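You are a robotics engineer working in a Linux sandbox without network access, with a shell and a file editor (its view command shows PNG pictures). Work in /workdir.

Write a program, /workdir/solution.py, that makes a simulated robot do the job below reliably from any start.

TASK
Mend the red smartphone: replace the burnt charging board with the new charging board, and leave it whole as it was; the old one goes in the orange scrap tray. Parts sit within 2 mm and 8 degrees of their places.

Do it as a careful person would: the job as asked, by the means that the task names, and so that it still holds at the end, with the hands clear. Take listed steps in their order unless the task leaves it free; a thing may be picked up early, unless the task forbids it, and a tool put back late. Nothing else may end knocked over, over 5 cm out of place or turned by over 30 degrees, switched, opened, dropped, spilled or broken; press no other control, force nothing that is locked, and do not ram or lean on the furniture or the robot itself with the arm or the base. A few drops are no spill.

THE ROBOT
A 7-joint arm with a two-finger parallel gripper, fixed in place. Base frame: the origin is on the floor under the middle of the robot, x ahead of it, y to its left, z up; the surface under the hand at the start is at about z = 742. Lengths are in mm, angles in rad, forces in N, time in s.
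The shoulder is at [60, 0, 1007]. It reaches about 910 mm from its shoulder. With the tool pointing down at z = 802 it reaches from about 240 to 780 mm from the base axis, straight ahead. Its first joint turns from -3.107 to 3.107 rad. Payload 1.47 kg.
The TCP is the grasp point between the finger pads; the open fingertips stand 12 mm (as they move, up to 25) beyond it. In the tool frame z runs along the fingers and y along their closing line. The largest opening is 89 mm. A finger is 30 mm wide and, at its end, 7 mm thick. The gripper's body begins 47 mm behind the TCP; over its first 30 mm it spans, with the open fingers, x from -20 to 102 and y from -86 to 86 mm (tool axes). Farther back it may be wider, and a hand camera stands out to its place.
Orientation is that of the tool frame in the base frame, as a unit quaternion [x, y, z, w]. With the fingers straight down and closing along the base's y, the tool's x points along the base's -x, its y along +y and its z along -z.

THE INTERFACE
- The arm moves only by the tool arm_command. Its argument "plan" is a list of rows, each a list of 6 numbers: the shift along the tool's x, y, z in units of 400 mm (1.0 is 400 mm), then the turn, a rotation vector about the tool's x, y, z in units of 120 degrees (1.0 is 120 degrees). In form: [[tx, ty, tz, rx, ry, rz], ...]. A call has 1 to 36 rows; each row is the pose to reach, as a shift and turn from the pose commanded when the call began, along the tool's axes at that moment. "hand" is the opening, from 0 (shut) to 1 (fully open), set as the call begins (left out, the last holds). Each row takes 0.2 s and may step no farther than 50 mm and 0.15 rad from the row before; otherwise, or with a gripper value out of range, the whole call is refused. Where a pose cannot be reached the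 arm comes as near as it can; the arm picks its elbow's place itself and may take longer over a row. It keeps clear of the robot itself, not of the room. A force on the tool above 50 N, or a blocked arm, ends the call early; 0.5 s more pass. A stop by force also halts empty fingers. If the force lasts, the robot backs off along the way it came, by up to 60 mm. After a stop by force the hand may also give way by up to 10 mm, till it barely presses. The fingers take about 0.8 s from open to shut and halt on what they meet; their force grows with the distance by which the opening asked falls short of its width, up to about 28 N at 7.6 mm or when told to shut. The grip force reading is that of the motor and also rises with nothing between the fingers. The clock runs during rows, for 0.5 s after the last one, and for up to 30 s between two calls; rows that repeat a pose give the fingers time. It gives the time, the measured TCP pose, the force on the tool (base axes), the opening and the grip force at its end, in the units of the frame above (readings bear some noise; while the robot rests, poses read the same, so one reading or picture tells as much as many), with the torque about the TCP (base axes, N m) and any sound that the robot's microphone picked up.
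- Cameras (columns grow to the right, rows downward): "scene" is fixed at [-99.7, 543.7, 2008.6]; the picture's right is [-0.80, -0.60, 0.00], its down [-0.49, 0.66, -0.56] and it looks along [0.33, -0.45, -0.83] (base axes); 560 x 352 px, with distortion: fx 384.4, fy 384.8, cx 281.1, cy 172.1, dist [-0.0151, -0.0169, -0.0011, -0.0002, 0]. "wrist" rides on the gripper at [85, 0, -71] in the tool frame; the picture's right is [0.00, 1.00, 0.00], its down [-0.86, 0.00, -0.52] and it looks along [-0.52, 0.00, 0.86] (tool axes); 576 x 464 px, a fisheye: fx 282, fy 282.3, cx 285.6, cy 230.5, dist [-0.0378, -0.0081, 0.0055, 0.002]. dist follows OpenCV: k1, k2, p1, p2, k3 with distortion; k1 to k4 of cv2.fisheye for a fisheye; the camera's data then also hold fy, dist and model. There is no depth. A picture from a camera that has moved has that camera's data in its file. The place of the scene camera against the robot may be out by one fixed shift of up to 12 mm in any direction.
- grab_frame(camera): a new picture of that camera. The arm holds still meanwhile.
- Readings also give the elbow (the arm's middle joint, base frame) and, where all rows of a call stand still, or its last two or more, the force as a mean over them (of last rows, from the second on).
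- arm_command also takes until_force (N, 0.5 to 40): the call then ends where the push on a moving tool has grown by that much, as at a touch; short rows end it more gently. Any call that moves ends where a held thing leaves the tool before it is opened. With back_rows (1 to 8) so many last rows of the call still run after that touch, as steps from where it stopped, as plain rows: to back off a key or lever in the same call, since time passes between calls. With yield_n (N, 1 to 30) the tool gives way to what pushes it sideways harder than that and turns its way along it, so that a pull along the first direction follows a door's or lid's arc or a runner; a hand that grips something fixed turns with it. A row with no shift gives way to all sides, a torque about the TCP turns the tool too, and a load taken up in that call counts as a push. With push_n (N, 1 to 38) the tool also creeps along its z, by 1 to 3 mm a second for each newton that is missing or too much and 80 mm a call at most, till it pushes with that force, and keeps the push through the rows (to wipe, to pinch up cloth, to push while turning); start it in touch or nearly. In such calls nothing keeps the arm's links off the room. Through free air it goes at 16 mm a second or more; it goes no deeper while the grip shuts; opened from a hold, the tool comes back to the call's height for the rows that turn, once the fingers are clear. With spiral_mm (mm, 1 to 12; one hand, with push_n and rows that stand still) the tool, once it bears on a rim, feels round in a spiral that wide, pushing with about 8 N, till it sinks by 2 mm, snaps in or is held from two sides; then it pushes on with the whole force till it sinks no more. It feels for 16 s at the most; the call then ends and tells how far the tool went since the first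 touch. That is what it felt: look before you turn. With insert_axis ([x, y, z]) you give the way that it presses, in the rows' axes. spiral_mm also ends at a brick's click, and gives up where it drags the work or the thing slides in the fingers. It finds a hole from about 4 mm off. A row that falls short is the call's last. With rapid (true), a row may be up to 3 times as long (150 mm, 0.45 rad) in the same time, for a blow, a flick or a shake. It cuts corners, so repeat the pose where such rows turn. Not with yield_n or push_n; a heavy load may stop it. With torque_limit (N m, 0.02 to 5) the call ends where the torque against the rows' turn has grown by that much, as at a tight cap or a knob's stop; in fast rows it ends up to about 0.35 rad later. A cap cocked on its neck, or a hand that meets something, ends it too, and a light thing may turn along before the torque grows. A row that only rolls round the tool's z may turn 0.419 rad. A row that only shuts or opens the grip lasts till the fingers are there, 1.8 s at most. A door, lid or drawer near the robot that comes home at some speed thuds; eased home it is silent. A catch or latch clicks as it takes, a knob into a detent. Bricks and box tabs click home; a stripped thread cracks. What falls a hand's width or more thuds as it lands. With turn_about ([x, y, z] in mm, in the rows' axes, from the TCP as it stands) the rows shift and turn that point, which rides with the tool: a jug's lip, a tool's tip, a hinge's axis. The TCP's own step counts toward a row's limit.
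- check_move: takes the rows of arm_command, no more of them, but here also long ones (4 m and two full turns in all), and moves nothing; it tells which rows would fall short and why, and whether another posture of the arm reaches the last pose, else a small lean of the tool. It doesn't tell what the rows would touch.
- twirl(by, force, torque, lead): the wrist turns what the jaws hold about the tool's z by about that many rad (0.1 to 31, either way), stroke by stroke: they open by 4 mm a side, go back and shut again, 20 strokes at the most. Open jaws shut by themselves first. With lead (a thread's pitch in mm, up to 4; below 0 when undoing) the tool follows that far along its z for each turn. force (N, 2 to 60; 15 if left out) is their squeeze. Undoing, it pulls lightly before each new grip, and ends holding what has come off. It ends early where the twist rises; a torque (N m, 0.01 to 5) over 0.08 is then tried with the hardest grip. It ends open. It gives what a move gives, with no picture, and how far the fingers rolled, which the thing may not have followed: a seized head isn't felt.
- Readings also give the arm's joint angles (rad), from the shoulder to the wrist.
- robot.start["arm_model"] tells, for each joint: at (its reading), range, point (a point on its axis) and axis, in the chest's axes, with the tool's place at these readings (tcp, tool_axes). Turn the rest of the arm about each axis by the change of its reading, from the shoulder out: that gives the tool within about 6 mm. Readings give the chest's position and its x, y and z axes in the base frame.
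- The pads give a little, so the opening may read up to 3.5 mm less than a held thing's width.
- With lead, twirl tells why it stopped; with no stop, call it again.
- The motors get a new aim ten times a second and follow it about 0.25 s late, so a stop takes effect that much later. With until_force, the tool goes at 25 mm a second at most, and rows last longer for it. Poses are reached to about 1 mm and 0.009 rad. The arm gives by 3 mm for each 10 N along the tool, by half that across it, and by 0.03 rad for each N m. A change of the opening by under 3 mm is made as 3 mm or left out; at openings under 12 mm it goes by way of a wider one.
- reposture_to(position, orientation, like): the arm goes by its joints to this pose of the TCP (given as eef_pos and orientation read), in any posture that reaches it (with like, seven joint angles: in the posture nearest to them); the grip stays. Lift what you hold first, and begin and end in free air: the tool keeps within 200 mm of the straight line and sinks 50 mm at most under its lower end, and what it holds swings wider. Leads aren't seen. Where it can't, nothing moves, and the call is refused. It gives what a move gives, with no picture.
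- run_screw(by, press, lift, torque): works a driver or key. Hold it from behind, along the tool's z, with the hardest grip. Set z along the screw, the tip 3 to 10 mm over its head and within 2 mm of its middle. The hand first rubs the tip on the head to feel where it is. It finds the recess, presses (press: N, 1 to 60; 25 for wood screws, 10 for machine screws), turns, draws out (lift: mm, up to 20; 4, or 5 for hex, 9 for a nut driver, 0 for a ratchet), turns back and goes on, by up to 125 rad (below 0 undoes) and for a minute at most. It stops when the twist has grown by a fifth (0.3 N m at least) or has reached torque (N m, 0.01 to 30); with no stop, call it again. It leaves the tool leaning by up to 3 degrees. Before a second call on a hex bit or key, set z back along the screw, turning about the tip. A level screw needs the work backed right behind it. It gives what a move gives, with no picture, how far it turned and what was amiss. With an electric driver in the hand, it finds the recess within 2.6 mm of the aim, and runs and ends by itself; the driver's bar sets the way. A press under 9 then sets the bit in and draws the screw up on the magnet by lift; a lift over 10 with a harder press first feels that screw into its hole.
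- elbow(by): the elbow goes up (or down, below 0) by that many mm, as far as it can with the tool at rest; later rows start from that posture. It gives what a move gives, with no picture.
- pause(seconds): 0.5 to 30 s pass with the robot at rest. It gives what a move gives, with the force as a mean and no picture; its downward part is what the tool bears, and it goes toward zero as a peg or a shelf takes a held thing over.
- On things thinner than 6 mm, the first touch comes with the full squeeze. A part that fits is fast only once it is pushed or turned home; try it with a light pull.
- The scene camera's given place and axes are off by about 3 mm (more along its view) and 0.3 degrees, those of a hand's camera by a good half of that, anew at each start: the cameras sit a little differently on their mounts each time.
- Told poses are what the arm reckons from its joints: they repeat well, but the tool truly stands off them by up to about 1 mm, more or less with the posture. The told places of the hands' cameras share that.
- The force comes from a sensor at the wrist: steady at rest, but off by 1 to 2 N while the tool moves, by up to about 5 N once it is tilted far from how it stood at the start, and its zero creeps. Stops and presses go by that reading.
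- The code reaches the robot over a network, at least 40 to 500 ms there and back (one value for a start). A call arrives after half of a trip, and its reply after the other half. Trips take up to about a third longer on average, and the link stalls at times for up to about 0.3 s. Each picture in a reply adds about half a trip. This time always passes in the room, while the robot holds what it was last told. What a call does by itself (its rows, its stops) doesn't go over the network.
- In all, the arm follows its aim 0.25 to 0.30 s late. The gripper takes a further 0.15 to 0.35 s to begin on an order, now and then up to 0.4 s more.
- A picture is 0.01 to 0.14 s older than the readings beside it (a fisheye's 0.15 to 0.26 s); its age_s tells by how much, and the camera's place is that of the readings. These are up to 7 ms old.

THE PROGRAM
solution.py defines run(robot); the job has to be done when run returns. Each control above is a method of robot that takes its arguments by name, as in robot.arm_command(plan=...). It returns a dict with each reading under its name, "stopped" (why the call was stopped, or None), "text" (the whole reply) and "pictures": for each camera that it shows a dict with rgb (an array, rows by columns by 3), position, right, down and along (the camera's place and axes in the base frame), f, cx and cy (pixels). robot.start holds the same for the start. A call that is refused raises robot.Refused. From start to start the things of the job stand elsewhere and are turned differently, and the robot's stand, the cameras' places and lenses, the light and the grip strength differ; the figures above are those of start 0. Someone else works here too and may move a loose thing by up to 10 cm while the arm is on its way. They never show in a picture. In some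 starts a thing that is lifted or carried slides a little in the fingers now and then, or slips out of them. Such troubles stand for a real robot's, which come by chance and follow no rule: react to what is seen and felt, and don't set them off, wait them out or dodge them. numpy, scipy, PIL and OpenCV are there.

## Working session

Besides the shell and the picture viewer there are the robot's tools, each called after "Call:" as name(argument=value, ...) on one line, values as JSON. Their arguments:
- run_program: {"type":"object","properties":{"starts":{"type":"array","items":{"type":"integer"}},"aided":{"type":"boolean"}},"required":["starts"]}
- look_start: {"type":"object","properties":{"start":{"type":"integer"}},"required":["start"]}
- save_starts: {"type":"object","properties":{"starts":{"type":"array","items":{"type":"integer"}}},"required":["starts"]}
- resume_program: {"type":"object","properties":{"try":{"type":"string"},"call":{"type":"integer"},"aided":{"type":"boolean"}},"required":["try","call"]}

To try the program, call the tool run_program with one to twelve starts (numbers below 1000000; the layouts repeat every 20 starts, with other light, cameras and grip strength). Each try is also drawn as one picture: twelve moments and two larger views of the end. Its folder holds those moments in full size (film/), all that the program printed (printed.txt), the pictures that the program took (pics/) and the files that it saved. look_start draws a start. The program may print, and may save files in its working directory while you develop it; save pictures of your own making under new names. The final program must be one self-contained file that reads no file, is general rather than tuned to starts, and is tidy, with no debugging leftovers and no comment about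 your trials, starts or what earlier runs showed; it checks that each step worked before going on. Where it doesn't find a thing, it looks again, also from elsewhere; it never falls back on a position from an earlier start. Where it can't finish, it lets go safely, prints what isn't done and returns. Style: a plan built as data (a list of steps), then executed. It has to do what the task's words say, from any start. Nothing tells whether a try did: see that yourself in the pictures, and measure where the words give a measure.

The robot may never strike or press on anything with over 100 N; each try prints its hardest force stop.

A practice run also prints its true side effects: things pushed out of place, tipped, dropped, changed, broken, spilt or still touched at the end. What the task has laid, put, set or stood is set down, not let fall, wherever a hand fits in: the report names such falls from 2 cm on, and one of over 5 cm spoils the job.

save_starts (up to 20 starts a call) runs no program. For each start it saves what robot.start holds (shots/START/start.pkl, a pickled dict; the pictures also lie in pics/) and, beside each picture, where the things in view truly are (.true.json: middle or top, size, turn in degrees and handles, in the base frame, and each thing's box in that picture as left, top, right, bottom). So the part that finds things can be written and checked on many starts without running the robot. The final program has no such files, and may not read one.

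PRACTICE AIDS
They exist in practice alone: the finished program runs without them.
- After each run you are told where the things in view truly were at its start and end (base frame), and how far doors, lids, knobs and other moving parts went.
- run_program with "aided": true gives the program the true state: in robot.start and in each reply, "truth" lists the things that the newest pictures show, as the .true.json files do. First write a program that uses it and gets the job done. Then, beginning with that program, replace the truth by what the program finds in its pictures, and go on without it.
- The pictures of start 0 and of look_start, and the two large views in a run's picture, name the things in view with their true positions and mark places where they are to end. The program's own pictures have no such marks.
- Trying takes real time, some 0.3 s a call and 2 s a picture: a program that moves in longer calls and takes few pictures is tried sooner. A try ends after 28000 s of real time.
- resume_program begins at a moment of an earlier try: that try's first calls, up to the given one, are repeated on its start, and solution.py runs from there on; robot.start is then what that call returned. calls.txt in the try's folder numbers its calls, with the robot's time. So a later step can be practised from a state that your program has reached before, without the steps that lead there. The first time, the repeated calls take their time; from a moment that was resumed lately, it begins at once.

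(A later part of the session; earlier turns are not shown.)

```bash
cd /workdir && cat src/e_job.py
```

```text
# ---------------------------------------------------------------- taking hold

def tool_for(pose, grip, span):
    """The TCP's pose at which the shut fingers hold a part in that grip."""
    return pose @ grip @ DOWN @ frame(z=-finger_reach(span))


def shut_on(bench, part, pose, span, slack=1.5):
    """Shuts the fingers with their full squeeze, and tells whether they hold something of the part's width."""
    arm = bench.arm
    arm.jaws(span - 9)
    if abs(arm.width - span) > slack:
        return False
    part.held, part.seated, arm.load = inv(arm.pose) @ pose, False, arm.width
    return True


def let_go(bench, part):
    arm = bench.arm
    part.pose, part.held = arm.pose @ part.held, None
    arm.jaws(arm.width + 7)
    arm.drive(raised(arm.aim, 12), step=4)


def take_out(bench, part):
    """Grips a part in the phone just above the fences round it, and draws it off its catch."""
    arm = bench.arm
    part.pose = level(part.pose, bench.mat + part.seat[2, 3])
    tool = tool_for(part.pose, part.grip, part.span)
    bench.travel(tool, opening=part.span + 8)
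    arm.move(raised(tool, 8))
    rise = 0.0
    for _ in range(3):
        arm.settle(raised(tool, rise))
        if shut_on(bench, part, part.pose, part.span):
            part.square = False
            arm.drive(raised(arm.aim, 18), step=1.5 if part.snaps else 3)
            return
        rise += 0.6 if arm.width > part.span else -0.5  # they met the fence, or they passed over the part
        arm.jaws(part.span + 8)
    raise Trouble("the fingers find no hold on it")


def grips(part):
    """Ways to take a loose part, as (grip, width): its own first, then others for where that has no room."""
    yield part.grip, part.span
    upright = frame(z=0.3, yaw=heading(part.grip))
    length = 2 * abs(upright[:2, 0]) @ part.shape.half
    for shift in (0, 9, -9):
        yield upright @ frame(shift), part.span
    if length < FULL_OPENING - 10:
        for shift in (12, -12, 0):
            yield upright @ frame(yaw=90) @ frame(shift), length


def pick_up(bench, part):
    """Takes a loose part from where it was last seen."""
    arm = bench.arm
    flat = part.pose[2, 3] < bench.mat + TRAY_FLOOR + 0.3 and lean(part.pose) < 1
    floor = max(carry(part.pose, part.shape.corners)[:, 2].min(), bench.mat)
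    for grip, span in grips(part):
        own = grip is part.grip
        tool = bench.either_way(tool_for(level(part.pose, floor), grip, span))
        if tool is None or (own and not flat):
            continue
        bench.travel(tool, floor - bench.mat + 45, opening=span + (5 if flat else 9))
        arm.move(raised(arm.aim, part.pose[2, 3] + part.shape.height + 5 - arm.lowest))
        touched = arm.touch(arm.lowest - floor + (3 if flat else -1 if bench.on_jig(part.pose) else 0))
        if arm.lowest > floor + (1.2 if flat else 2.2):
            continue
        pose = part.pose
        if flat:
            pose = at_height(pose, arm.lowest)
            arm.settle(raised(tool, arm.lowest - floor))
        elif touched:
            arm.drive(raised(arm.aim, 2.5))
        if not shut_on(bench, part, pose, span, 1.5 if own else 4.0):
            raise Trouble("the fingers missed it")
        part.square = own
        arm.drive(raised(arm.aim, 15), step=4)
        return
    raise Trouble("the fingers have no room round it")


# ---------------------------------------------------------------- setting down

def set_down(bench, part, pose, leeway):
    """Lowers the held part until it bears and lets go; gives False if it bears too high."""
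    arm = bench.arm
    tool = pose @ inv(part.held)
    arm.move(raised(tool, 10), step=15)
    arm.touch(16)
    if arm.pose[2, 3] > tool[2, 3] + leeway:
        return False
    arm.ease()
    let_go(bench, part)
    return True


def resting_pose(bench, part, place):
    """The pose at which the held part meets a place, with the lean that it has in the hand."""
    now = bench.arm.aim @ part.held
    pose = frame(yaw=heading(place) - heading(now)) @ now
    pose[:3, 3] = place[:3, 3] + (0, 0, pose[2, 3] - carry(pose, part.shape.corners)[:, 2].min())
    return pose


def lay_aside(bench, part):
    """Sets the held part down on a bare spot of the mat."""
    spot = bench.free_spot(part)
    for attempt in range(6):
        poses = [resting_pose(bench, part, spot @ frame(yaw=turn)) for turn in (0, -30, 180)]
        tools = [pose @ inv(part.held) for pose in poses]
        choice = int(np.argmax([reachable(tool) and bench.clear(tool) for tool in tools]))
        bench.travel(tools[choice])
        if attempt < 2:
            bench.look()
            chosen, spot = spot, bench.free_spot(part, rather=spot)
            if not np.allclose(chosen, spot):
                continue
        if set_down(bench, part, poses[choice], 3.0 + 2 * attempt):
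            part.pose = level(part.pose, bench.mat)
            bench.find(part)
            return
        bench.free[norm(bench.cells - spot[:3, 3], axis=-1) < 25] = False
        spot = bench.free_spot(part)
    raise Trouble("it can't be set down")


def scrap(bench, part):
    """Sets the held part down in the middle of the tray, with the fingers along the tray's length."""
    arm = bench.arm
    bench.find_tray()
    tool = bench.either_way(raised(bench.tray @ frame(yaw=90) @ DOWN, 28))
    if tool is None:
        raise Trouble("the tray is out of reach")
    turn = heading(tool) - heading(arm.aim)
    pose = resting_pose(bench, part, frame(*tool[:2, 3], bench.mat + TRAY_FLOOR, heading(arm.aim @ part.held) + turn))
    bench.travel(pose @ inv(part.held))
    arm.move(raised(pose @ inv(part.held), 22))
    if arm.touch(12) or not set_down(bench, part, pose, 6.0):
        raise Trouble("the way into the tray is blocked")
    part.pose = level(part.pose, bench.mat + TRAY_FLOOR)
    if not is_scrapped(bench, part):
        raise Trouble("it is not in the tray")


def is_scrapped(bench, part):
    bench.find_tray()
    bench.find(part)
    return bench.in_tray(part.pose)


# ---------------------------------------------------------------- putting back

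def slide_in_hand(bench, part):
    """How far a picture shows the held part to have slid along the pads."""
    view = bench.look()
    seen = fit([view], part.shape, view.tool @ part.held, (3.5, 1.0, 0), (0, 0, 1), GREY)
    return offset(view.tool, seen)[0] - part.held[0, 3]


def feel_in(arm, tool, gap):
    """Lowers the held part with a light push, and circles until it is within that gap of its depth."""
    pushed = pressing(tool, 1.2)
    arm.drive(pushed, rest=2)
    for yaw in (0.0, 0.7, -0.7):
        for radius in (0.8, 1.4):
            if arm.pose[2, 3] - tool[2, 3] < gap:
                return True
            ring = [frame(radius * np.cos(turn), radius * np.sin(turn)) @ pushed @ frame(yaw=yaw)
                    for turn in np.radians(np.arange(0, 361, 30))]
            arm.drive(*ring, pushed, rest=2)
    return arm.pose[2, 3] - tool[2, 3] < gap


def push_home(arm, idle, most):
    """Pushes straight down, step by step, until the catch takes or gives way, or the push is that hard."""
    for _ in range(20):
        push, height = arm.force - idle, arm.pose[2, 3]
        if arm.latched or push[2] > most:
            break
        arm.drive(frame(0.08 * push[0], 0.08 * push[1]) @ pressing(arm.aim, 2.0), rest=2)
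        if height - arm.pose[2, 3] > 0.55 and arm.load is not None:
            break
    arm.ease()


def press_on(bench, part):
    """Presses a part home with the tips of the shut fingers."""
    arm = bench.arm
    tool = bench.jig @ part.seat @ frame(z=part.shape.height + finger_reach(0)) @ DOWN
    bench.travel(tool, opening=0)
    arm.settle(raised(tool, 7), upright=0.6)
    idle = arm.force
    if arm.touch(10) and arm.pose[2, 3] < tool[2, 3] + 3:
        push_home(arm, idle, 40)
    bench.travel(tool, opening=part.span + 8)


def refit(bench, part):
    """Puts the held part into its seat; if that fails, the part is laid aside to be taken anew."""
    arm = bench.arm
    seat = bench.jig @ part.seat
    if part.square:
        # Shutting has centred the part between the fingers and turned it square to them.
        held = inv(tool_for(np.eye(4), part.grip, part.span))
        held = min((held, frame(yaw=180) @ held), key=lambda pose: norm(offset(pose, part.held)[3:]))
        held[[0, 2], 3] = part.held[[0, 2], 3]
        part.held, tool = held, seat @ inv(held)
        bench.travel(tool)
        arm.settle(raised(tool, 9), upright=0.6)
        if abs(slide_in_hand(bench, part)) < 1.5:
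            arm.sounds, idle = "", arm.force
            if feel_in(arm, tool, 2.4 if part.snaps else 0.85):
                push_home(arm, idle, 30 if part.snaps else 0)
                let_go(bench, part)
                part.pose = seat
                if part.snaps and not arm.latched:
                    press_on(bench, part)
                bench.find(part)
                if part.seated and (arm.latched or not part.snaps):
                    return
                raise Trouble("it does not sit in its place")
            arm.drive(raised(tool, 12), step=3)
    lay_aside(bench, part)
    raise Trouble("it has to be taken anew")


# ---------------------------------------------------------------- the job

def recover(bench, part):
    """After a mishap: gets the hand up and clear, and notes where a lost part should be sought."""
    arm = bench.arm
    if part.held is not None and arm.load is None:
        pose, seat = arm.pose @ part.held, bench.jig @ part.seat
        part.pose, part.held = seat if within(pose, seat, 4) else level(pose, bench.mat), None
    if part.held is None:
        part.seated = False
        arm.jaws(max(arm.width, part.span + 8))
    bench.travel(arm.aim)


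def check_beneath(bench, part):
    """Makes sure that the part which this one will cover is still in its place."""
    beneath = bench.parts.get(part.covers)
    if beneath and not bench.on_jig(part.pose):
        bench.find(beneath)
        if not beneath.seated:
            put_in(bench, beneath)


def move_part(bench, part, deliver):
    """Takes a part and delivers it; after a mishap it is sought and taken anew."""
    for attempt in range(10):
        try:
            if attempt:
                recover(bench, part)
            if part.held is None:
                if attempt and deliver is refit:
                    check_beneath(bench, part)
                if not part.seated:
                    bench.find(part)
                (take_out if bench.at_seat(part, 5, 10) else pick_up)(bench, part)
            deliver(bench, part)
            return
        except Lost:
            raise
        except Trouble as trouble:
            print(f"The {part.name}: {trouble}.")
    raise Trouble(f"the {part.name} could not be moved")


def survey(bench, new_board):
    bench.find_jig()
    bench.find(new_board)
    bench.find_tray()


def take_off(bench, part):
    move_part(bench, part, lay_aside)


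def throw_out(bench, part):
    if part.seated or not is_scrapped(bench, part):
        move_part(bench, part, scrap)


def put_in(bench, part):
    move_part(bench, part, refit)


def stand_clear(bench):
    """Sets down what is still held, and raises the empty hand."""
    part = bench.in_hand
    if part:
        try:
            lay_aside(bench, part)
        except Trouble:
            bench.arm.touch(60)
    if bench.in_hand:
        let_go(bench, part)
    if bench.jig is not None:
        bench.travel(bench.arm.aim, 150)


PLAN = [(survey, "new board"),
        (take_off, "battery cover"),
        (take_off, "bottom cover"),
        (take_off, "battery"),
        (take_off, "speaker"),
        (throw_out, "burnt board"),
        (put_in, "new board"),
        (put_in, "speaker"),
        (put_in, "battery"),
        (put_in, "bottom cover"),
        (put_in, "battery cover"),
        (throw_out, "burnt board")]  # does nothing while the board is still in the tray


def run(robot):
    bench = Bench(robot)
    for index, (action, name) in enumerate(PLAN):
        try:
            action(bench, bench.parts[name])
        except Trouble as trouble:
            left = "; ".join(f"{step.__name__.replace('_', ' ')}: {thing}" for step, thing in PLAN[index:])
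            print(f"Stopped, since {trouble}. Not done: {left}.")
            break
    else:
        print("The phone is whole again with the new charging board, and the burnt one lies in the scrap tray.")
    try:
        stand_clear(bench)
    except Trouble as trouble:
        print(f"The hand could not be raised: {trouble}.")
```

```bash
cd /workdir && cat src/c_see.py && cat dev/lib.py dev/rep.sh dev/full.py dev/hook.py
```

```text
# ---------------------------------------------------------------- what things look like

GREEN, GREY, BLACK = (70, 125, 85), (135, 130, 122), (45, 44, 44)
WHITE, BEIGE, SLATE = (185, 180, 172), (165, 145, 115), (75, 78, 82)
RED, ORANGE, BLUE = (135, 48, 56), (185, 105, 40), (45, 85, 140)


class Shape:
    """Coloured boxes (x from, to, y from, to, z from, to); the origin is in the middle of the underside."""

    def __init__(self, *boxes):
        spans = np.array([box[:6] for box in boxes], float)
        self.low, self.high = spans[:, 0::2], spans[:, 1::2]
        self.colours = np.array([box[6] for box in boxes], float)
        self.half = np.maximum(-self.low, self.high).max(axis=0)[:2]
        self.height = self.high[:, 2].max()
        self.corners = np.array([(x, y, 0) for x in (-1, 1) for y in (-1, 1)]) * np.r_[self.half, 0]

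    def padded(self, by):
        return Shape((*np.ravel([-self.half - by, self.half + by], "F"), -by, self.height + by, BLACK))

    def cast(self, eye, points):
        """For the rays from the eye through the points: whether they hit, and the colour there."""
        with np.errstate(divide="ignore", invalid="ignore"):
            rate = 1.0 / (points - eye)[..., None, :]
            first, second = (self.low - eye) * rate, (self.high - eye) * rate
        enter, leave = np.minimum(first, second), np.maximum(first, second).min(axis=-1)
        depth = enter.max(axis=-1)
        on_top = enter[..., 2] == depth
        depth[(depth > leave) | (leave < 0)] = np.inf
        box = depth.argmin(axis=-1)
        shade = np.where(np.take_along_axis(on_top, box[..., None], -1), 1.0, 0.55)
        return np.isfinite(depth.min(axis=-1)), self.colours[box] * shade

    def paint(self, eye, points, ground):
        hit, colour = self.cast(eye, points)
        return np.where(hit[..., None], colour, ground)

    def outlines(self):
        """Points along the upper and lower rims of the boxes, and the rims' directions."""
        points, ways = [], []
        for low, high in zip(self.low, self.high):
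            for along in (0, 1):
                length = high[along] - low[along]
                count = int(np.clip(length / 1.2, 2, 24))
                for side in (low, high):
                    for z in [high[2]] + [low[2]] * bool(high[2] - low[2] > 0.5):
                        rim = np.tile([side[0], side[1], z], (count, 1))
                        rim[:, along] = low[along] + length * np.linspace(0.15, 0.85, count)
                        points.append(rim)
                        ways.append(np.tile(np.eye(3)[along], (count, 1)))
        return np.vstack(points), np.vstack(ways)


COVER_BOXES = [(-62.7, 62.7, -29.8, 29.8, 0.0, 7.6, RED),
               (43.8, 54.4, 11.0, 21.4, 7.9, 8.0, WHITE),
               (46.0, 52.3, 13.0, 19.4, 8.0, 8.05, BLACK)]
COVER = Shape(*COVER_BOXES)
BOTTOM_COVER = Shape((-12.3, 12.3, -27.5, 27.5, 3.5, 5.0, WHITE),
                     (-7.9, -0.2, -15.5, 0.1, 5.0, 5.05, GREY),
                     (-4.2, 2.7, 15.0, 22.1, 5.0, 5.05, GREY))
BATTERY = Shape((-24.3, 33.2, -25.0, 25.0, 0.0, 4.5, SLATE),
                (-33.6, -24.3, 6.3, 14.9, 4.4, 4.6, ORANGE),
                (-28.0, -25.7, -4.2, 6.3, 4.3, 4.5, WHITE),
                (-18.0, -9.5, 9.5, 18.5, 4.5, 4.55, GREY))
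SPEAKER = Shape((-7.4, 7.4, -9.6, 9.6, 0.0, 3.5, BLACK),
                (-3.4, 5.3, -7.5, 7.5, 3.5, 3.6, WHITE),
                (-7.0, -4.7, -6.9, 6.9, 3.5, 3.6, (190, 70, 65)))


def board_shape(laminate, end_block, socket):
    return Shape((-8.3, 8.3, -25.0, 25.0, 0.0, 1.7, laminate),
                 (-7.9, 7.7, -25.0, -18.5, 1.7, 5.0, end_block),
                 (-7.9, 7.7, 18.5, 25.0, 1.7, 5.0, BLACK),
                 (-7.8, -1.6, 6.3, 14.9, 1.7, 4.6, socket[0]),
                 (4.1, 8.3, 6.4, 15.0, 1.7, 3.4, socket[1]))


NEW_BOARD = board_shape((68, 108, 70), BEIGE, (WHITE, WHITE))
BURNT_BOARD = board_shape((45, 55, 42), (70, 48, 32), ((70, 48, 32), BLACK))
TRAY = Shape((-54.0, 54.0, -41.5, 41.5, 3.0, 19.0, ORANGE))
CLOSED_JIG = Shape((-82.0, 82.0, -41.0, 41.0, 0.0, 9.0, BLACK),
                   (-76.0, 76.0, -15.5, 15.5, 9.0, 22.5, BLUE),
                   *[(*box[:4], box[4] + 23.0, box[5] + 23.0, box[6]) for box in COVER_BOXES])


class View(Picture):
    """A picture in which the gripper's own pixels are known."""

    def __init__(self, data, tool, mount, opening):
        super().__init__(data, tool, mount)
        self.tips = tool @ frame(z=finger_reach(opening))
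        self.hues = hues(self.rgb)
        inner = opening / 2 - 1.0
        boxes = [(-16, 16, inner, inner + 9, -60, 0, BLACK), (-18, 18, inner + 6, inner + 24, -60, -14, BLACK),
                 (-22, 22, inner + 6, 100, -70, -40, BLACK)]
        self.fingers = Shape(*boxes, *[(x0, x1, -y1, -y0, z0, z1, c) for x0, x1, y0, y1, z0, z1, c in boxes])

    def eye(self, pose):
        return carry(inv(pose), self.pose[:3, 3])

    def shows(self, points):
        pixels = self.project(points)
        inside = norm(pixels - [self.data["cx"], self.data["cy"]], axis=-1) < 0.98 * self.data["f"]
        inside &= (pixels[..., 1] > 2) & (pixels[..., 1] < self.data["cy"] + 0.55 * self.data["f"])
        return inside & ~self.fingers.cast(self.eye(self.tips), carry(inv(self.tips), points))[0]


def hues(rgb):
    """Brightness and two hues; the hues weigh more, since shade and sheen leave them alone."""
    return np.float32(rgb) @ np.float32([[0.2, 1, 0], [0.2, -1, -1], [0.2, 0, 1]])


def tones(rgb):
    """The same on a scale on which exposure and colour cast are mere offsets."""
    return hues(np.log(np.float32(rgb) + 12))


def likeness(view, shape, pose, ground=GREEN):
    """The correlation of the picture with the shape as it would look there, or 0 where it is mostly hidden."""
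    cell = max(0.5, shape.half.max() / 50)
    local = grid(frame(z=shape.height), *(shape.half + 3), cell)
    points = carry(pose, local)
    hit, colour = shape.cast(view.eye(pose), local)
    near = cv2.distanceTransform(np.uint8(~hit), cv2.DIST_L2, 3) * cell < 2.5
    shown = view.shows(points) & near
    if shown.sum() < 0.45 * near.sum():
        return 0.0
    expected = cv2.GaussianBlur(np.where(hit[..., None], colour, ground), (0, 0), 1)
    a, b = (tone - tone.mean(axis=0) for tone in (tones(expected)[shown], tones(view.sample(view.rgb, points))[shown]))
    return float((a * b).sum() / (norm(a) * norm(b) + 1e-9))


def search(view, shape, around, radius, turn=180.0, ground=GREEN, margin=3.0):
    """The best few (correlation, pose) of a shape that lies flat within a radius and a turn of a pose."""
    cell = float(np.clip(shape.half.max() / 30, 0.6, 2.5))
    local = grid(frame(z=shape.height), *(shape.half + margin), cell)
    template = tones(cv2.GaussianBlur(shape.paint(np.array([0.01, 0.01, 1e4]), local, ground), (0, 0), 1))
    reach = radius + norm(shape.half + margin)
    points = grid(around @ frame(z=shape.height), reach, reach, cell)
    image = tones(view.sample(view.rgb, points))
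    hidden = cv2.resize(np.float32(~view.shows(points[::3, ::3])), image.shape[1::-1])
    image = np.dstack([image, hidden])
    middle = np.array(image.shape[:2]) // 2
    found = []
    for yaw in np.arange(-turn, turn + 1e-6, 5.0):
        warp = cv2.getRotationMatrix2D(middle.tolist(), yaw, 1.0)
        turned = cv2.warpAffine(image, warp, image.shape[1::-1], borderMode=cv2.BORDER_REPLICATE)
        scores = cv2.matchTemplate(np.ascontiguousarray(turned[..., :3]), template, cv2.TM_CCOEFF_NORMED)
        rows, columns = np.ogrid[:scores.shape[0], :scores.shape[1]]
        x, y = (columns - scores.shape[1] // 2) * cell, (rows - scores.shape[0] // 2) * cell
        covered = cv2.blur(turned[..., 3], template.shape[1::-1])
        top, left = np.array(template.shape[:2]) // 2
        scores[(np.hypot(x, y) > radius) | (covered[top:-top, left:-left] > 0.3)] = 0
        row, column = np.unravel_index(scores.argmax(), scores.shape)
        found.append((float(scores[row, column]), around @ frame(yaw=yaw) @ frame(x[0, column], y[row, 0])))
    best = []
    for score, pose in sorted(found, key=lambda item: -item[0]):
        if all(np.any(abs(offset(other, pose)) > [8, 8, 8, 1, 1, 0.6]) for _, other in best):
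            best.append((score, pose))
    return best[:3]


def edge_scores(view, shape, pose, steps, width, ground):
    """How strongly the picture shows the shape's edges, for each of some small steps from a pose."""
    points, ways = shape.outlines()
    eye = view.eye(pose)
    across = np.cross(ways, points - eye)
    across /= norm(across, axis=1, keepdims=True)
    contrast = hues(shape.paint(eye, points + 0.2 * across, ground) - shape.paint(eye, points - 0.2 * across, ground))
    strength = norm(contrast, axis=1)
    use = (strength > 18) & view.shows(carry(pose, points + across)) & view.shows(carry(pose, points - across))
    if not use.any():
        return np.zeros(len(steps))
    points, across, contrast = points[use], across[use], contrast[use] / np.maximum(strength[use, None], 45)
    pixels = view.project(carry(pose, points))
    probe = view.project(carry(pose, points + width * across)) - pixels
    probe *= np.maximum(1.0, 0.9 / norm(probe, axis=1, keepdims=True))
    slopes = np.array([view.project(carry(pose @ twist(1e-3 * axis), points)) - pixels for axis in np.eye(6)]) / 1e-3
    moved = pixels + np.tensordot(steps, slopes, 1)
    ahead, behind = (cv2.remap(view.hues, np.float32(moved + sign * probe), None, cv2.INTER_CUBIC) for sign in (1, -1))
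    return np.einsum("spc,pc->s", ahead - behind, contrast)


def fit(views, shape, pose, shift=(2.5, 2.5, 0.0), turn=(0.0, 0.0, 4.0), ground=GREEN):
    """The pose near the given one at which the shape's edges lie best on the pictures' edges."""
    random = np.random.default_rng(0)
    spread = np.r_[shift, np.radians(turn)]
    for _ in range(11):
        steps = random.uniform(-1, 1, (400, 6)) * spread
        width = min(0.3 * spread[:3].max(), 1.5)
        scores = sum(edge_scores(view, shape, pose, steps, width, ground) for view in views)
        pose = pose @ twist(steps[np.argsort(scores)[-4:]].mean(axis=0))
        spread = spread * 0.65
    return pose
import pickle,glob,sys,os,time
exec(''.join(open(f).read() for f in sorted(glob.glob('/workdir/src/[a-e]_*.py'))))
np.set_printoptions(precision=2,suppress=True,linewidth=180)
def L(run,tag,k=0):
    fs=sorted(glob.glob(f'/workdir/runs/{run}*/*{tag}.pkl')); d=pickle.load(open(fs[k],'rb')); d['p']=Picture(d['pic'],d['mount']); return d
def rect(p,pose,hx,hy,cell=0.1,gam=0.7,tick=5,label=''):
    pts=grid(pose,hx,hy,cell); px=p.project(pts).astype(np.float32)
    im=cv2.remap(p.rgb,px[...,0],px[...,1],cv2.INTER_CUBIC); im=np.clip(im/np.percentile(im,99.5),0,1)**gam*255; im=im.astype(np.uint8).copy()
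    H,W=im.shape[:2]
    for x in range(-int(hx//tick)*tick,int(hx)+1,tick):
        for y in range(-int(hy//tick)*tick,int(hy)+1,tick):
            cv2.circle(im,(int(round(x/cell))+W//2,int(round(y/cell))+H//2),2 if x*y==0 else 1,(0,255,255),-1)
    cv2.putText(im,label,(4,14),0,.45,(255,255,0),1)
    return im
def show(rows,f='/workdir/view/a.png'):
    R=[]
    for r in rows:
        h=max(i.shape[0] for i in r); R.append(np.hstack([np.pad(i,((0,h-i.shape[0]),(0,4),(0,0))) for i in r]))
    w=max(i.shape[1] for i in R); cv2.imwrite(f,np.vstack([np.pad(i,((0,4),(0,w-i.shape[1]),(0,0))) for i in R])[:,:,::-1])
def L(run,tag,k=0):
    fs=sorted(glob.glob(f'/workdir/runs/{run}*/{tag}*.pkl')); return LF(fs[k])
def LF(f):
    d=pickle.load(open(f,'rb'))
    if 'tool' not in d: d['tool']=d['pose']
    d['p']=View(d['pic'],d['tool'],d['mount'],d['w']); d['f']=f.split('/')[-1][:-4]; return d
SH=dict(cover=COVER,bottom=BOTTOM_COVER,battery=BATTERY,speaker=SPEAKER,new=NEW_BOARD,burnt=BURNT_BOARD)
def off(a,b):
    o=offset(a,b); return np.r_[o[:3],np.degrees(o[3:])]
#!/bin/sh
# compact report of a run
for d in runs/$1_*; do echo "## $d $(tail -1 $d/log.txt)"; awk '/^jig/{print;next} /==/{printf "\n%s %s: ",$2,$3} /shut False/{printf "MISS(w%s) ",$4} /  hold/{printf "H%s ",$3;n=0;f=1;next} /^      \[/{gsub(/\[ +/,"[");if(f){printf "%s %s %s ",$1,$2,$3;f=0};n++;last=$NF;if(last=="]")last=$(NF-1);if(last+0>mx)mx=last+0} /sunk/{printf "sunk=%s/%d ",substr($2,1,1),n} /->  *(True|False)$/{printf "lat=%s F%d ",substr($2,1,1),mx;mx=0} /pressed/{printf "PRESSED=%s ",$2} /PRINT/{printf "<%s> ",substr($0,11,48)} /examine/{printf "ex "}' $d/log.txt | grep -v ': $' | grep -v '^$'; echo; done
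import sys,glob,pickle,cv2,numpy as np
# usage: full.py run pattern... ; whole pictures
r=sys.argv[1]; fs=[]
for p in sys.argv[2:]: fs+=sorted(glob.glob(f'runs/{r}*/{p}*.pkl'))
ims=[]
for f in fs:
    d=pickle.load(open(f,'rb')); im=d['pic']['rgb'][:400,20:556]; im=np.ascontiguousarray((255*(im/255.)**0.8).astype(np.uint8))
    cv2.putText(im,f.split('/')[-1][:-4],(4,390),0,.55,(255,255,0),1); ims.append(im)
while len(ims)%3: ims.append(ims[0]*0)
cv2.imwrite('view/a.png',np.vstack([np.hstack(ims[i:i+3]) for i in range(0,len(ims),3)])[:,:,::-1])


# ---- development hooks
import pickle, sys, time, os
np.set_printoptions(precision=2,suppress=True,linewidth=200)
LOG=open('log.txt','w'); CL=open('moves.txt','w'); _print=print
def log(*a): print(*a,file=LOG,flush=True)
def off(a,b):
    o=offset(a,b); return np.r_[o[:3],np.degrees(o[3:])]
TN={'battery':'used battery','speaker':'ringer speaker','burnt board':'burnt charging board','new board':'new charging board'}
G=dict(n=0,T={},bench=None,calls=0,t=0)
class Spy:
    def __init__(s,r): s.r=r; s.start=r.start; s.Refused=r.Refused
    def __getattr__(s,k):
        f=getattr(s.r,k)
        def g(**kw):
            o=f(**kw); G['calls']+=1; G['t']=o.get('t',G['t'])
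            for t in o.get('truth',[]) or []: G['T'][t['name']]=t
            G['truth']=o.get('truth')
            if k!='grab_frame':
                b=G['bench']; fr=sys._getframe(1); nm=[]
                while fr:
                    if fr.f_code.co_name not in('w','_call','_send','move','drive','run','<module>'): nm.append(fr.f_code.co_name)
                    fr=fr.f_back
                pp=told_pose(o); q=pp[:3,3]-(b.jig[:3,3] if b and b.jig is not None else 0)
                _print(G['calls'],o['t'],'/'.join(nm[:2]),len(kw.get('plan',[])),q.round(1),round(heading(pp)),'F',o.get('mean force',o['ft_force']),'w',o['width'],(o['stopped'] or '')[:200],file=CL,flush=True)
            h=[l for l in o['text'].split('\n') if 'heard' in l]
            if k=='arm_command' and (h or (o['stopped'] and ('until_force' not in kw or 'left' in o['stopped']))): log('    ! call',G['calls'],h,o['stopped'],'w',o['width'],o['ft_force'])
            return o
        return g
def rel(p):
    b=G['bench']; 
    if p is None or b.jig is None: return None
    return np.r_[(inv(b.jig)@p)[:3,3],wrap(heading(p)-heading(b.jig)),lean(p)]
def truth(part):
    t=G['T'].get(TN.get(part.name,part.name)); b=G['bench']
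    return '' if not t else f"truth {np.array(t['centre'])-b.jig[:3,3].round()} {wrap(t['yaw']+90)} {t['tilt']}"
_look=Bench.look
def look(self,pose=None):
    G['bench']=self; v=_look(self,pose); G['n']+=1
    fr=sys._getframe(1); names=[]
    while fr and len(names)<4:
        if fr.f_code.co_name not in('w','look_at','attempts','guesses','<genexpr>','<listcomp>'): names.append(fr.f_code.co_name)
        fr=fr.f_back
    tag=f"{G['n']:03d}_{names[0]}_{G.get('part','')}".replace(' ','')
    pickle.dump(dict(pic=v.data,tool=v.tool,w=self.arm.width,truth=G['truth'],mount=self.mount,jig=self.jig,tray=self.tray,call=G['calls'],free=None if self.free is None else np.packbits(self.free),P={k:(p.pose,p.held,p.seated,p.square) for k,p in self.parts.items()}),open(tag+'.pkl','wb'))
    return v
Bench.look=look
def trace(owner,name,after=None,before=None):
    f=getattr(owner,name) if not isinstance(owner,dict) else owner[name]
    def w(*a,**k):
        if before: before(*a,**k)
        r=f(*a,**k)
        if after: after(r,*a,**k)
        return r
    w.__name__=name
    if isinstance(owner,dict): owner[name]=w
    else: setattr(owner,name,w)
g_=globals()
def _mp(b,p,d): G['part']=p.name; log(f"== {p.name} {d.__name__} call {G['calls']} t {G['t']} pic {G['n']}")
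trace(g_,'move_part',before=_mp)
trace(Bench,'find_jig',lambda r,b:log('jig',b.jig[:3,3],round(heading(b.jig),2),'mount',off(camera_mount(b.robot.start),b.mount)))
trace(Bench,'find_tray',lambda r,b:log('  tray',rel(b.tray),G['T'].get('orange scrap tray',{}).get('top',0)-b.jig[:3,3].round()))
trace(Bench,'confirm',lambda r,b,p,pose,*a:log('  confirm',G['n'],rel(r),None if r is None else off(pose,r)[[0,1,5]],truth(p)))
trace(Bench,'examine',lambda r,b,p,pose:log('  examine',G['n'],rel(pose),'->',rel(r),truth(p)))
trace(g_,'shut_on',lambda r,b,p,pose,*a:log('  shut',r,'w',b.arm.width,'off',off(tool_for(pose,p.grip,p.span),b.arm.pose),'F',b.arm.force,'z',round(pose[2,3]-b.mat,2)))
trace(g_,'slide_in_hand',lambda r,b,p,*a:log('  hold',G['n'],round(r,2),truth(p),rel(b.arm.pose@p.held)))
trace(g_,'set_down',lambda r,b,p,pose,l:log('  down',r,rel(pose)))
def _fi(arm,tool,*a): G['tool']=tool; G['idle']=arm.force
def _fo(r,arm,*a): G['tool']=None; log('  ->',arm.latched)
trace(g_,'feel_in',lambda r,*a:log('  sunk',r),_fi); trace(g_,'push_home',_fo); trace(g_,'press_on',lambda r,b,p:log('  pressed',b.arm.latched),before=lambda b,p:G.update(tool=b.jig@p.seat@frame(z=p.shape.height+24)@DOWN)); trace(g_,'lay_aside',before=lambda *a:G.update(tool=None)); trace(g_,'recover',before=lambda *a:G.update(tool=None)); trace(g_,'let_go',before=lambda *a:G.update(tool=None))
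def _mv(r,arm,*a,**k):
    if G.get('tool') is not None: log('     ',arm.pose[:3,3]-G['tool'][:3,3],arm.force-G['idle'])
trace(Arm,'drive',_mv)
_run=run
def run(robot):
    try: _run(Spy(robot))
    finally: log('end calls',G['calls'],'t',G['t'],'cpu',round(time.process_time()))
def print(*a,**k):
    _print(*a,**k)
    if 'file' not in k: log('PRINT',*a)
```

```bash
cd /workdir && ls runs | tail -30
```

```text
020_start7
021_start3
022_start3
023_start3
024_start1
024_start14
024_start16
024_start19
024_start7
025_start1
025_start14
025_start16
025_start19
025_start7
026_start1
026_start16
026_start19
026_start7
027_start20
027_start22
027_start24
027_start25
027_start26
027_start28
027_start29
027_start30
027_start31
027_start32
027_start33
027_start35
```

```bash
cd /workdir && cut -c1-200 runs/027_start26/log.txt | head -40; echo; cut -c1-200 runs/027_start29/log.txt | grep -v '^      ' | head -60; ls runs/027_start26
```

```text
jig [569.88 449.79 742.06] -0.12 mount [-0.94 -0.02 -1.62  0.01  0.18  0.08]
  examine 11 [ -72.79 -140.28    0.    -35.      0.  ] -> [ -73.87 -140.22    0.    -36.71    0.  ] truth [ -74. -140.    2.] -37.0 0
  tray [-137.96   56.85    0.    -79.71    0.  ] [-136.   56.    4.]
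== battery cover lay_aside call 35 t 73.5 pic 14
  shut True w 59.8 off [-0.52  0.11  0.04 -0.11 -0.11 -0.35] F [0.06 0.26 0.11] z 23.0
    ! call 41 ['heard: pop'] None w 59.8 [-0.2, -0.3, 0.0]
PRINT The battery cover: there is no free place on the mat.
PRINT The battery cover: there is no free place on the mat.
PRINT The battery cover: there is no free place on the mat.
PRINT The battery cover: there is no free place on the mat.
PRINT The battery cover: there is no free place on the mat.
PRINT The battery cover: there is no free place on the mat.
PRINT The battery cover: there is no free place on the mat.
PRINT The battery cover: there is no free place on the mat.
PRINT The battery cover: there is no free place on the mat.
PRINT The battery cover: there is no free place on the mat.
PRINT Stopped, since the battery cover could not be moved. Not done: take off: battery cover; take off: bottom cover; take off: battery; take off: speaker; throw out: burnt board; put in: new board; p
end calls 56 t 110.4 cpu 17

jig [569.45 350.74 742.81] 0.61 mount [-0.29  0.02 -1.12 -0.09  0.03 -0.98]
  examine 11 [ -23.08 -176.01    0.      5.      0.  ] -> [ -22.84 -177.66    0.      4.3     0.  ] truth [ -20. -178.    1.] 5.0 0
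  tray [ 102.77 -124.34    0.      1.52    0.  ] [ 106. -123.    3.]
== battery cover lay_aside call 33 t 60.6 pic 13
  shut True w 60.5 off [-0.15 -0.44 -0.41 -0.23  0.11  0.15] F [-0.06 -0.78  0.57] z 23.0
    ! call 39 ['heard: pop'] None w 60.5 [0.0, 0.1, -0.2]
  down True [-124.   -104.      0.15    0.      0.18]
  confirm 15 [-123.06 -103.94    0.     -0.07    0.  ] [ 0.06  0.01 -0.18] truth [-121. -106.    3.] 0.0 0
== bottom cover lay_aside call 50 t 86.7 pic 15
  shut True w 54.8 off [-0.25 -0.15 -0.1  -0.23  0.11 -0.08] F [0.06 0.31 0.23] z 25.0
    ! call 56 ['heard: pop'] None w 54.8 [0.2, 0.0, -0.3]
  down True [-124.      2.      0.11    0.      0.21]
  confirm 17 [-123.72    2.      0.      0.07    0.  ] [-0.09 -0.07  0.07] truth [-123.    0.    1.] 0.0 0
== battery lay_aside call 67 t 111.2 pic 17
  shut True w 50.4 off [-0.15 -0.06 -0.52 -0.12  0.11 -0.08] F [ 0.31 -0.75  0.51] z 23.3
  down True [-116.    104.      0.08    0.      0.1 ]
  confirm 19 [-115.81  103.82    0.     -0.41    0.  ] [ 0.09  0.46 -0.41] truth [-116.  102.    1.] 0.0 0
== speaker lay_aside call 83 t 133.8 pic 19
  shut True w 15.2 off [-0.22 -0.3  -0.22 -0.2  -0.19 -0.05] F [ 0.24 -0.05  0.25] z 25.0
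    ! call 88 ['heard: pop'] None w 15.2 [0.4, -0.3, -0.2]
  down True [-40.    82.     0.04   0.     0.21]
  confirm 21 [-40.07  81.62   0.     0.12   0.  ] [-0.21 -0.28  0.12] truth [-40.  81.   1.] 0.0 0
== burnt board scrap call 99 t 159.2 pic 21
  shut True w 49.9 off [ 0.15  0.28 -0.42 -0.12  0.11 -0.19] F [-0.27 -0.26  1.41] z 23.3
  tray [ 103.1  -124.41    0.      1.57    0.  ] [ 106. -123.    3.]
PRINT The burnt board: the tray is out of reach.
  tray [ 102.96 -121.65    0.      1.51    0.  ] [ 106. -123.    3.]
PRINT The burnt board: the tray is out of reach.
  tray [ 102.68 -124.85    0.      1.58    0.  ] [ 106. -123.    3.]
PRINT The burnt board: the tray is out of reach.
  tray [ 103.2  -124.32    0.      1.67    0.  ] [ 106. -123.    3.]
PRINT The burnt board: the tray is out of reach.
  tray [ 103.02 -121.58    0.      1.5     0.  ] [ 106. -123.    3.]
PRINT The burnt board: the tray is out of reach.
  tray [ 102.79 -124.68    0.      1.64    0.  ] [ 106. -123.    3.]
PRINT The burnt board: the tray is out of reach.
  tray [ 103.21 -121.78    0.      1.59    0.  ] [ 106. -123.    3.]
PRINT The burnt board: the tray is out of reach.
  tray [ 103.3  -124.6     0.      1.58    0.  ] [ 106. -123.    3.]
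PRINT The burnt board: the tray is out of reach.
  tray [ 102.7  -121.38    0.      1.67    0.  ] [ 106. -123.    3.]
PRINT The burnt board: the tray is out of reach.
  tray [ 103.03 -124.88    0.      1.48    0.  ] [ 106. -123.    3.]
PRINT The burnt board: the tray is out of reach.
PRINT Stopped, since the burnt board could not be moved. Not done: throw out: burnt board; put in: new board; put in: speaker; put in: battery; put in: bottom cover; put in: battery cover; throw out: 
    ! call 137 [] stopped in row 7: the held thing left the tool; the commanded pose is now the measured one w 41.1 [0.2, -0.5, 0.1]
end calls 143 t 215.4 cpu 22
001_sight_jig_.pkl
002_sight_jig_.pkl
003_find_jig_.pkl
004_find_jig_.pkl
005_find_jig_.pkl
006_find_jig_.pkl
007_find_jig_.pkl
008_find_jig_.pkl
009_overviews_.pkl
010_examine_.pkl
011_examine_.pkl
012_overviews_.pkl
013_overviews_.pkl
014_find_tray_.pkl
calls.txt
film
film.png
log.txt
moves.txt
pics
printed.txt
solution.py
```

```bash
cd /workdir && cut -c1-220 runs/027_start25/log.txt | grep -v '^      ' | sed -n '/== battery refit/,$p'
```

```text
== battery refit call 164 t 277.5 pic 30
  confirm 31 [  79.63 -102.19    0.     -0.28    0.  ] [ 0.09  0.08 -0.03] truth [  79. -102.    2.] 0.0 0
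  shut True w 50.0 off [ 0.11 -0.1   0.07  0.    0.    0.18] F [0.11 0.58 0.02] z 0.04
    ! call 174 [] stopped in row 3: the held thing left the tool; the commanded pose is now the measured one w 41.2 [0.2, 0.5, -0.2]
PRINT The battery: it slipped out of the fingers.
  confirm 32 [-49.99  -6.46  25.    -0.     0.  ] [-0.28  0.3  -1.19] truth [-50.  -7.  27.] 0.0 0
  confirm 33 None None truth [  80. -110.    2.] 12.0 0
  examine 36 [  79.32 -110.2     0.      9.54    0.  ] -> [  80.13 -110.73    0.     11.01    0.  ] truth [  80. -110.    2.] 12.0 0
  shut True w 50.0 off [ 3.68  0.16  1.22  0.    0.   -0.01] F [0.35 0.32 0.11] z 0.18
    ! call 195 [] stopped in row 7: the held thing left the tool; the commanded pose is now the measured one w 41.2 [0.0, 0.3, -0.3]
PRINT The battery: it slipped out of the fingers.
  confirm 37 None None truth [ 41. -62.   7.] -21.0 9
  examine 40 [ 43.01 -63.48   0.   -23.36   0.  ] -> [ 40.7  -61.49   5.26 -21.67   9.41] truth [ 41. -62.   7.] -21.0 9
  shut False w 58.8 off [ 4.47 -8.51  6.49  4.1  -9.61 89.69] F [-0.59 -0.18  3.66] z 5.26
PRINT The battery: the fingers missed it.
  confirm 41 [-49.7   -6.88  25.    -0.17   0.  ] [ 0.29 -0.42 -0.17] truth [-50.  -7.  27.] 0.0 0
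  examine 44 [ 36.12 -60.88   0.   -21.67   0.  ] -> [ 34.88 -59.89   5.62 -22.2    9.77] truth [ 35. -60.   8.] -22.0 9
PRINT The battery: the fingers have no room round it.
  confirm 45 [-49.75  -6.7   25.     0.09   0.  ] [-0.05  0.17  0.26] truth [-50.  -7.  27.] 0.0 0
  examine 48 [ 35.91 -60.31   0.   -22.2    0.  ] -> [ 35.02 -59.78   5.38 -22.06   9.45] truth [ 35. -60.   8.] -22.0 9
PRINT The battery: the fingers have no room round it.
  confirm 49 [-49.72  -6.58  25.     1.04   0.  ] [0.03 0.13 0.94] truth [-50.  -7.  27.] 0.0 0
  examine 52 [ 36.05 -60.2    0.   -22.06   0.  ] -> [ 34.5  -59.69   6.21 -22.11  10.3 ] truth [ 35. -60.   8.] -22.0 9
PRINT The battery: the fingers have no room round it.
  confirm 53 [-49.58  -6.6   25.    -0.21   0.  ] [ 0.14 -0.03 -1.24] truth [-50.  -7.  27.] 0.0 0
  examine 56 [ 36.58 -60.53   0.   -22.11   0.  ] -> [ 34.82 -59.75   6.19 -22.15  10.23] truth [ 35. -60.   8.] -22.0 9
    ! call 400 [] stopped in row 1: the force on the tool passed its limit at 50 N (the readings are from after the stop); the commanded pose is now the measured one w 76.8 [0.0, 0.0, 3.3]
PRINT The battery: the arm was stopped by something in its way.
  confirm 57 [-49.93  -6.7   25.    -0.19   0.  ] [-0.35 -0.1   0.01] truth [-50.  -7.  27.] 0.0 0
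  examine 60 [ 35.86 -60.17   0.   -22.15   0.  ] -> [ 34.86 -59.77   6.08 -22.08   9.79] truth [ 35. -60.   8.] -22.0 9
    ! call 431 [] stopped in row 1: the force on the tool passed its limit at 50 N (the readings are from after the stop); the commanded pose is now the measured one w 76.4 [0.1, -0.3, 2.8]
PRINT The battery: the arm was stopped by something in its way.
  confirm 61 [-49.81  -6.82  25.     0.7    0.  ] [ 0.12 -0.11  0.89] truth [-50.  -7.  27.] 0.0 0
  examine 64 [ 35.9  -60.19   0.   -22.08   0.  ] -> [ 34.92 -59.76   5.59 -22.15   9.74] truth [ 35. -60.   8.] -22.0 9
PRINT The battery: the fingers have no room round it.
  confirm 65 [-50.02  -6.72  25.    -0.52   0.  ] [-0.21  0.1  -1.21] truth [-50.  -7.  27.] 0.0 0
  examine 68 [ 35.95 -60.18   0.   -22.15   0.  ] -> [ 34.78 -59.74   5.91 -22.03   9.82] truth [ 35. -60.   8.] -22.0 9
PRINT The battery: the fingers have no room round it.
PRINT Stopped, since the battery could not be moved. Not done: put in: battery; put in: bottom cover; put in: battery cover; throw out: burnt board.
end calls 519 t 851.3 cpu 71
```

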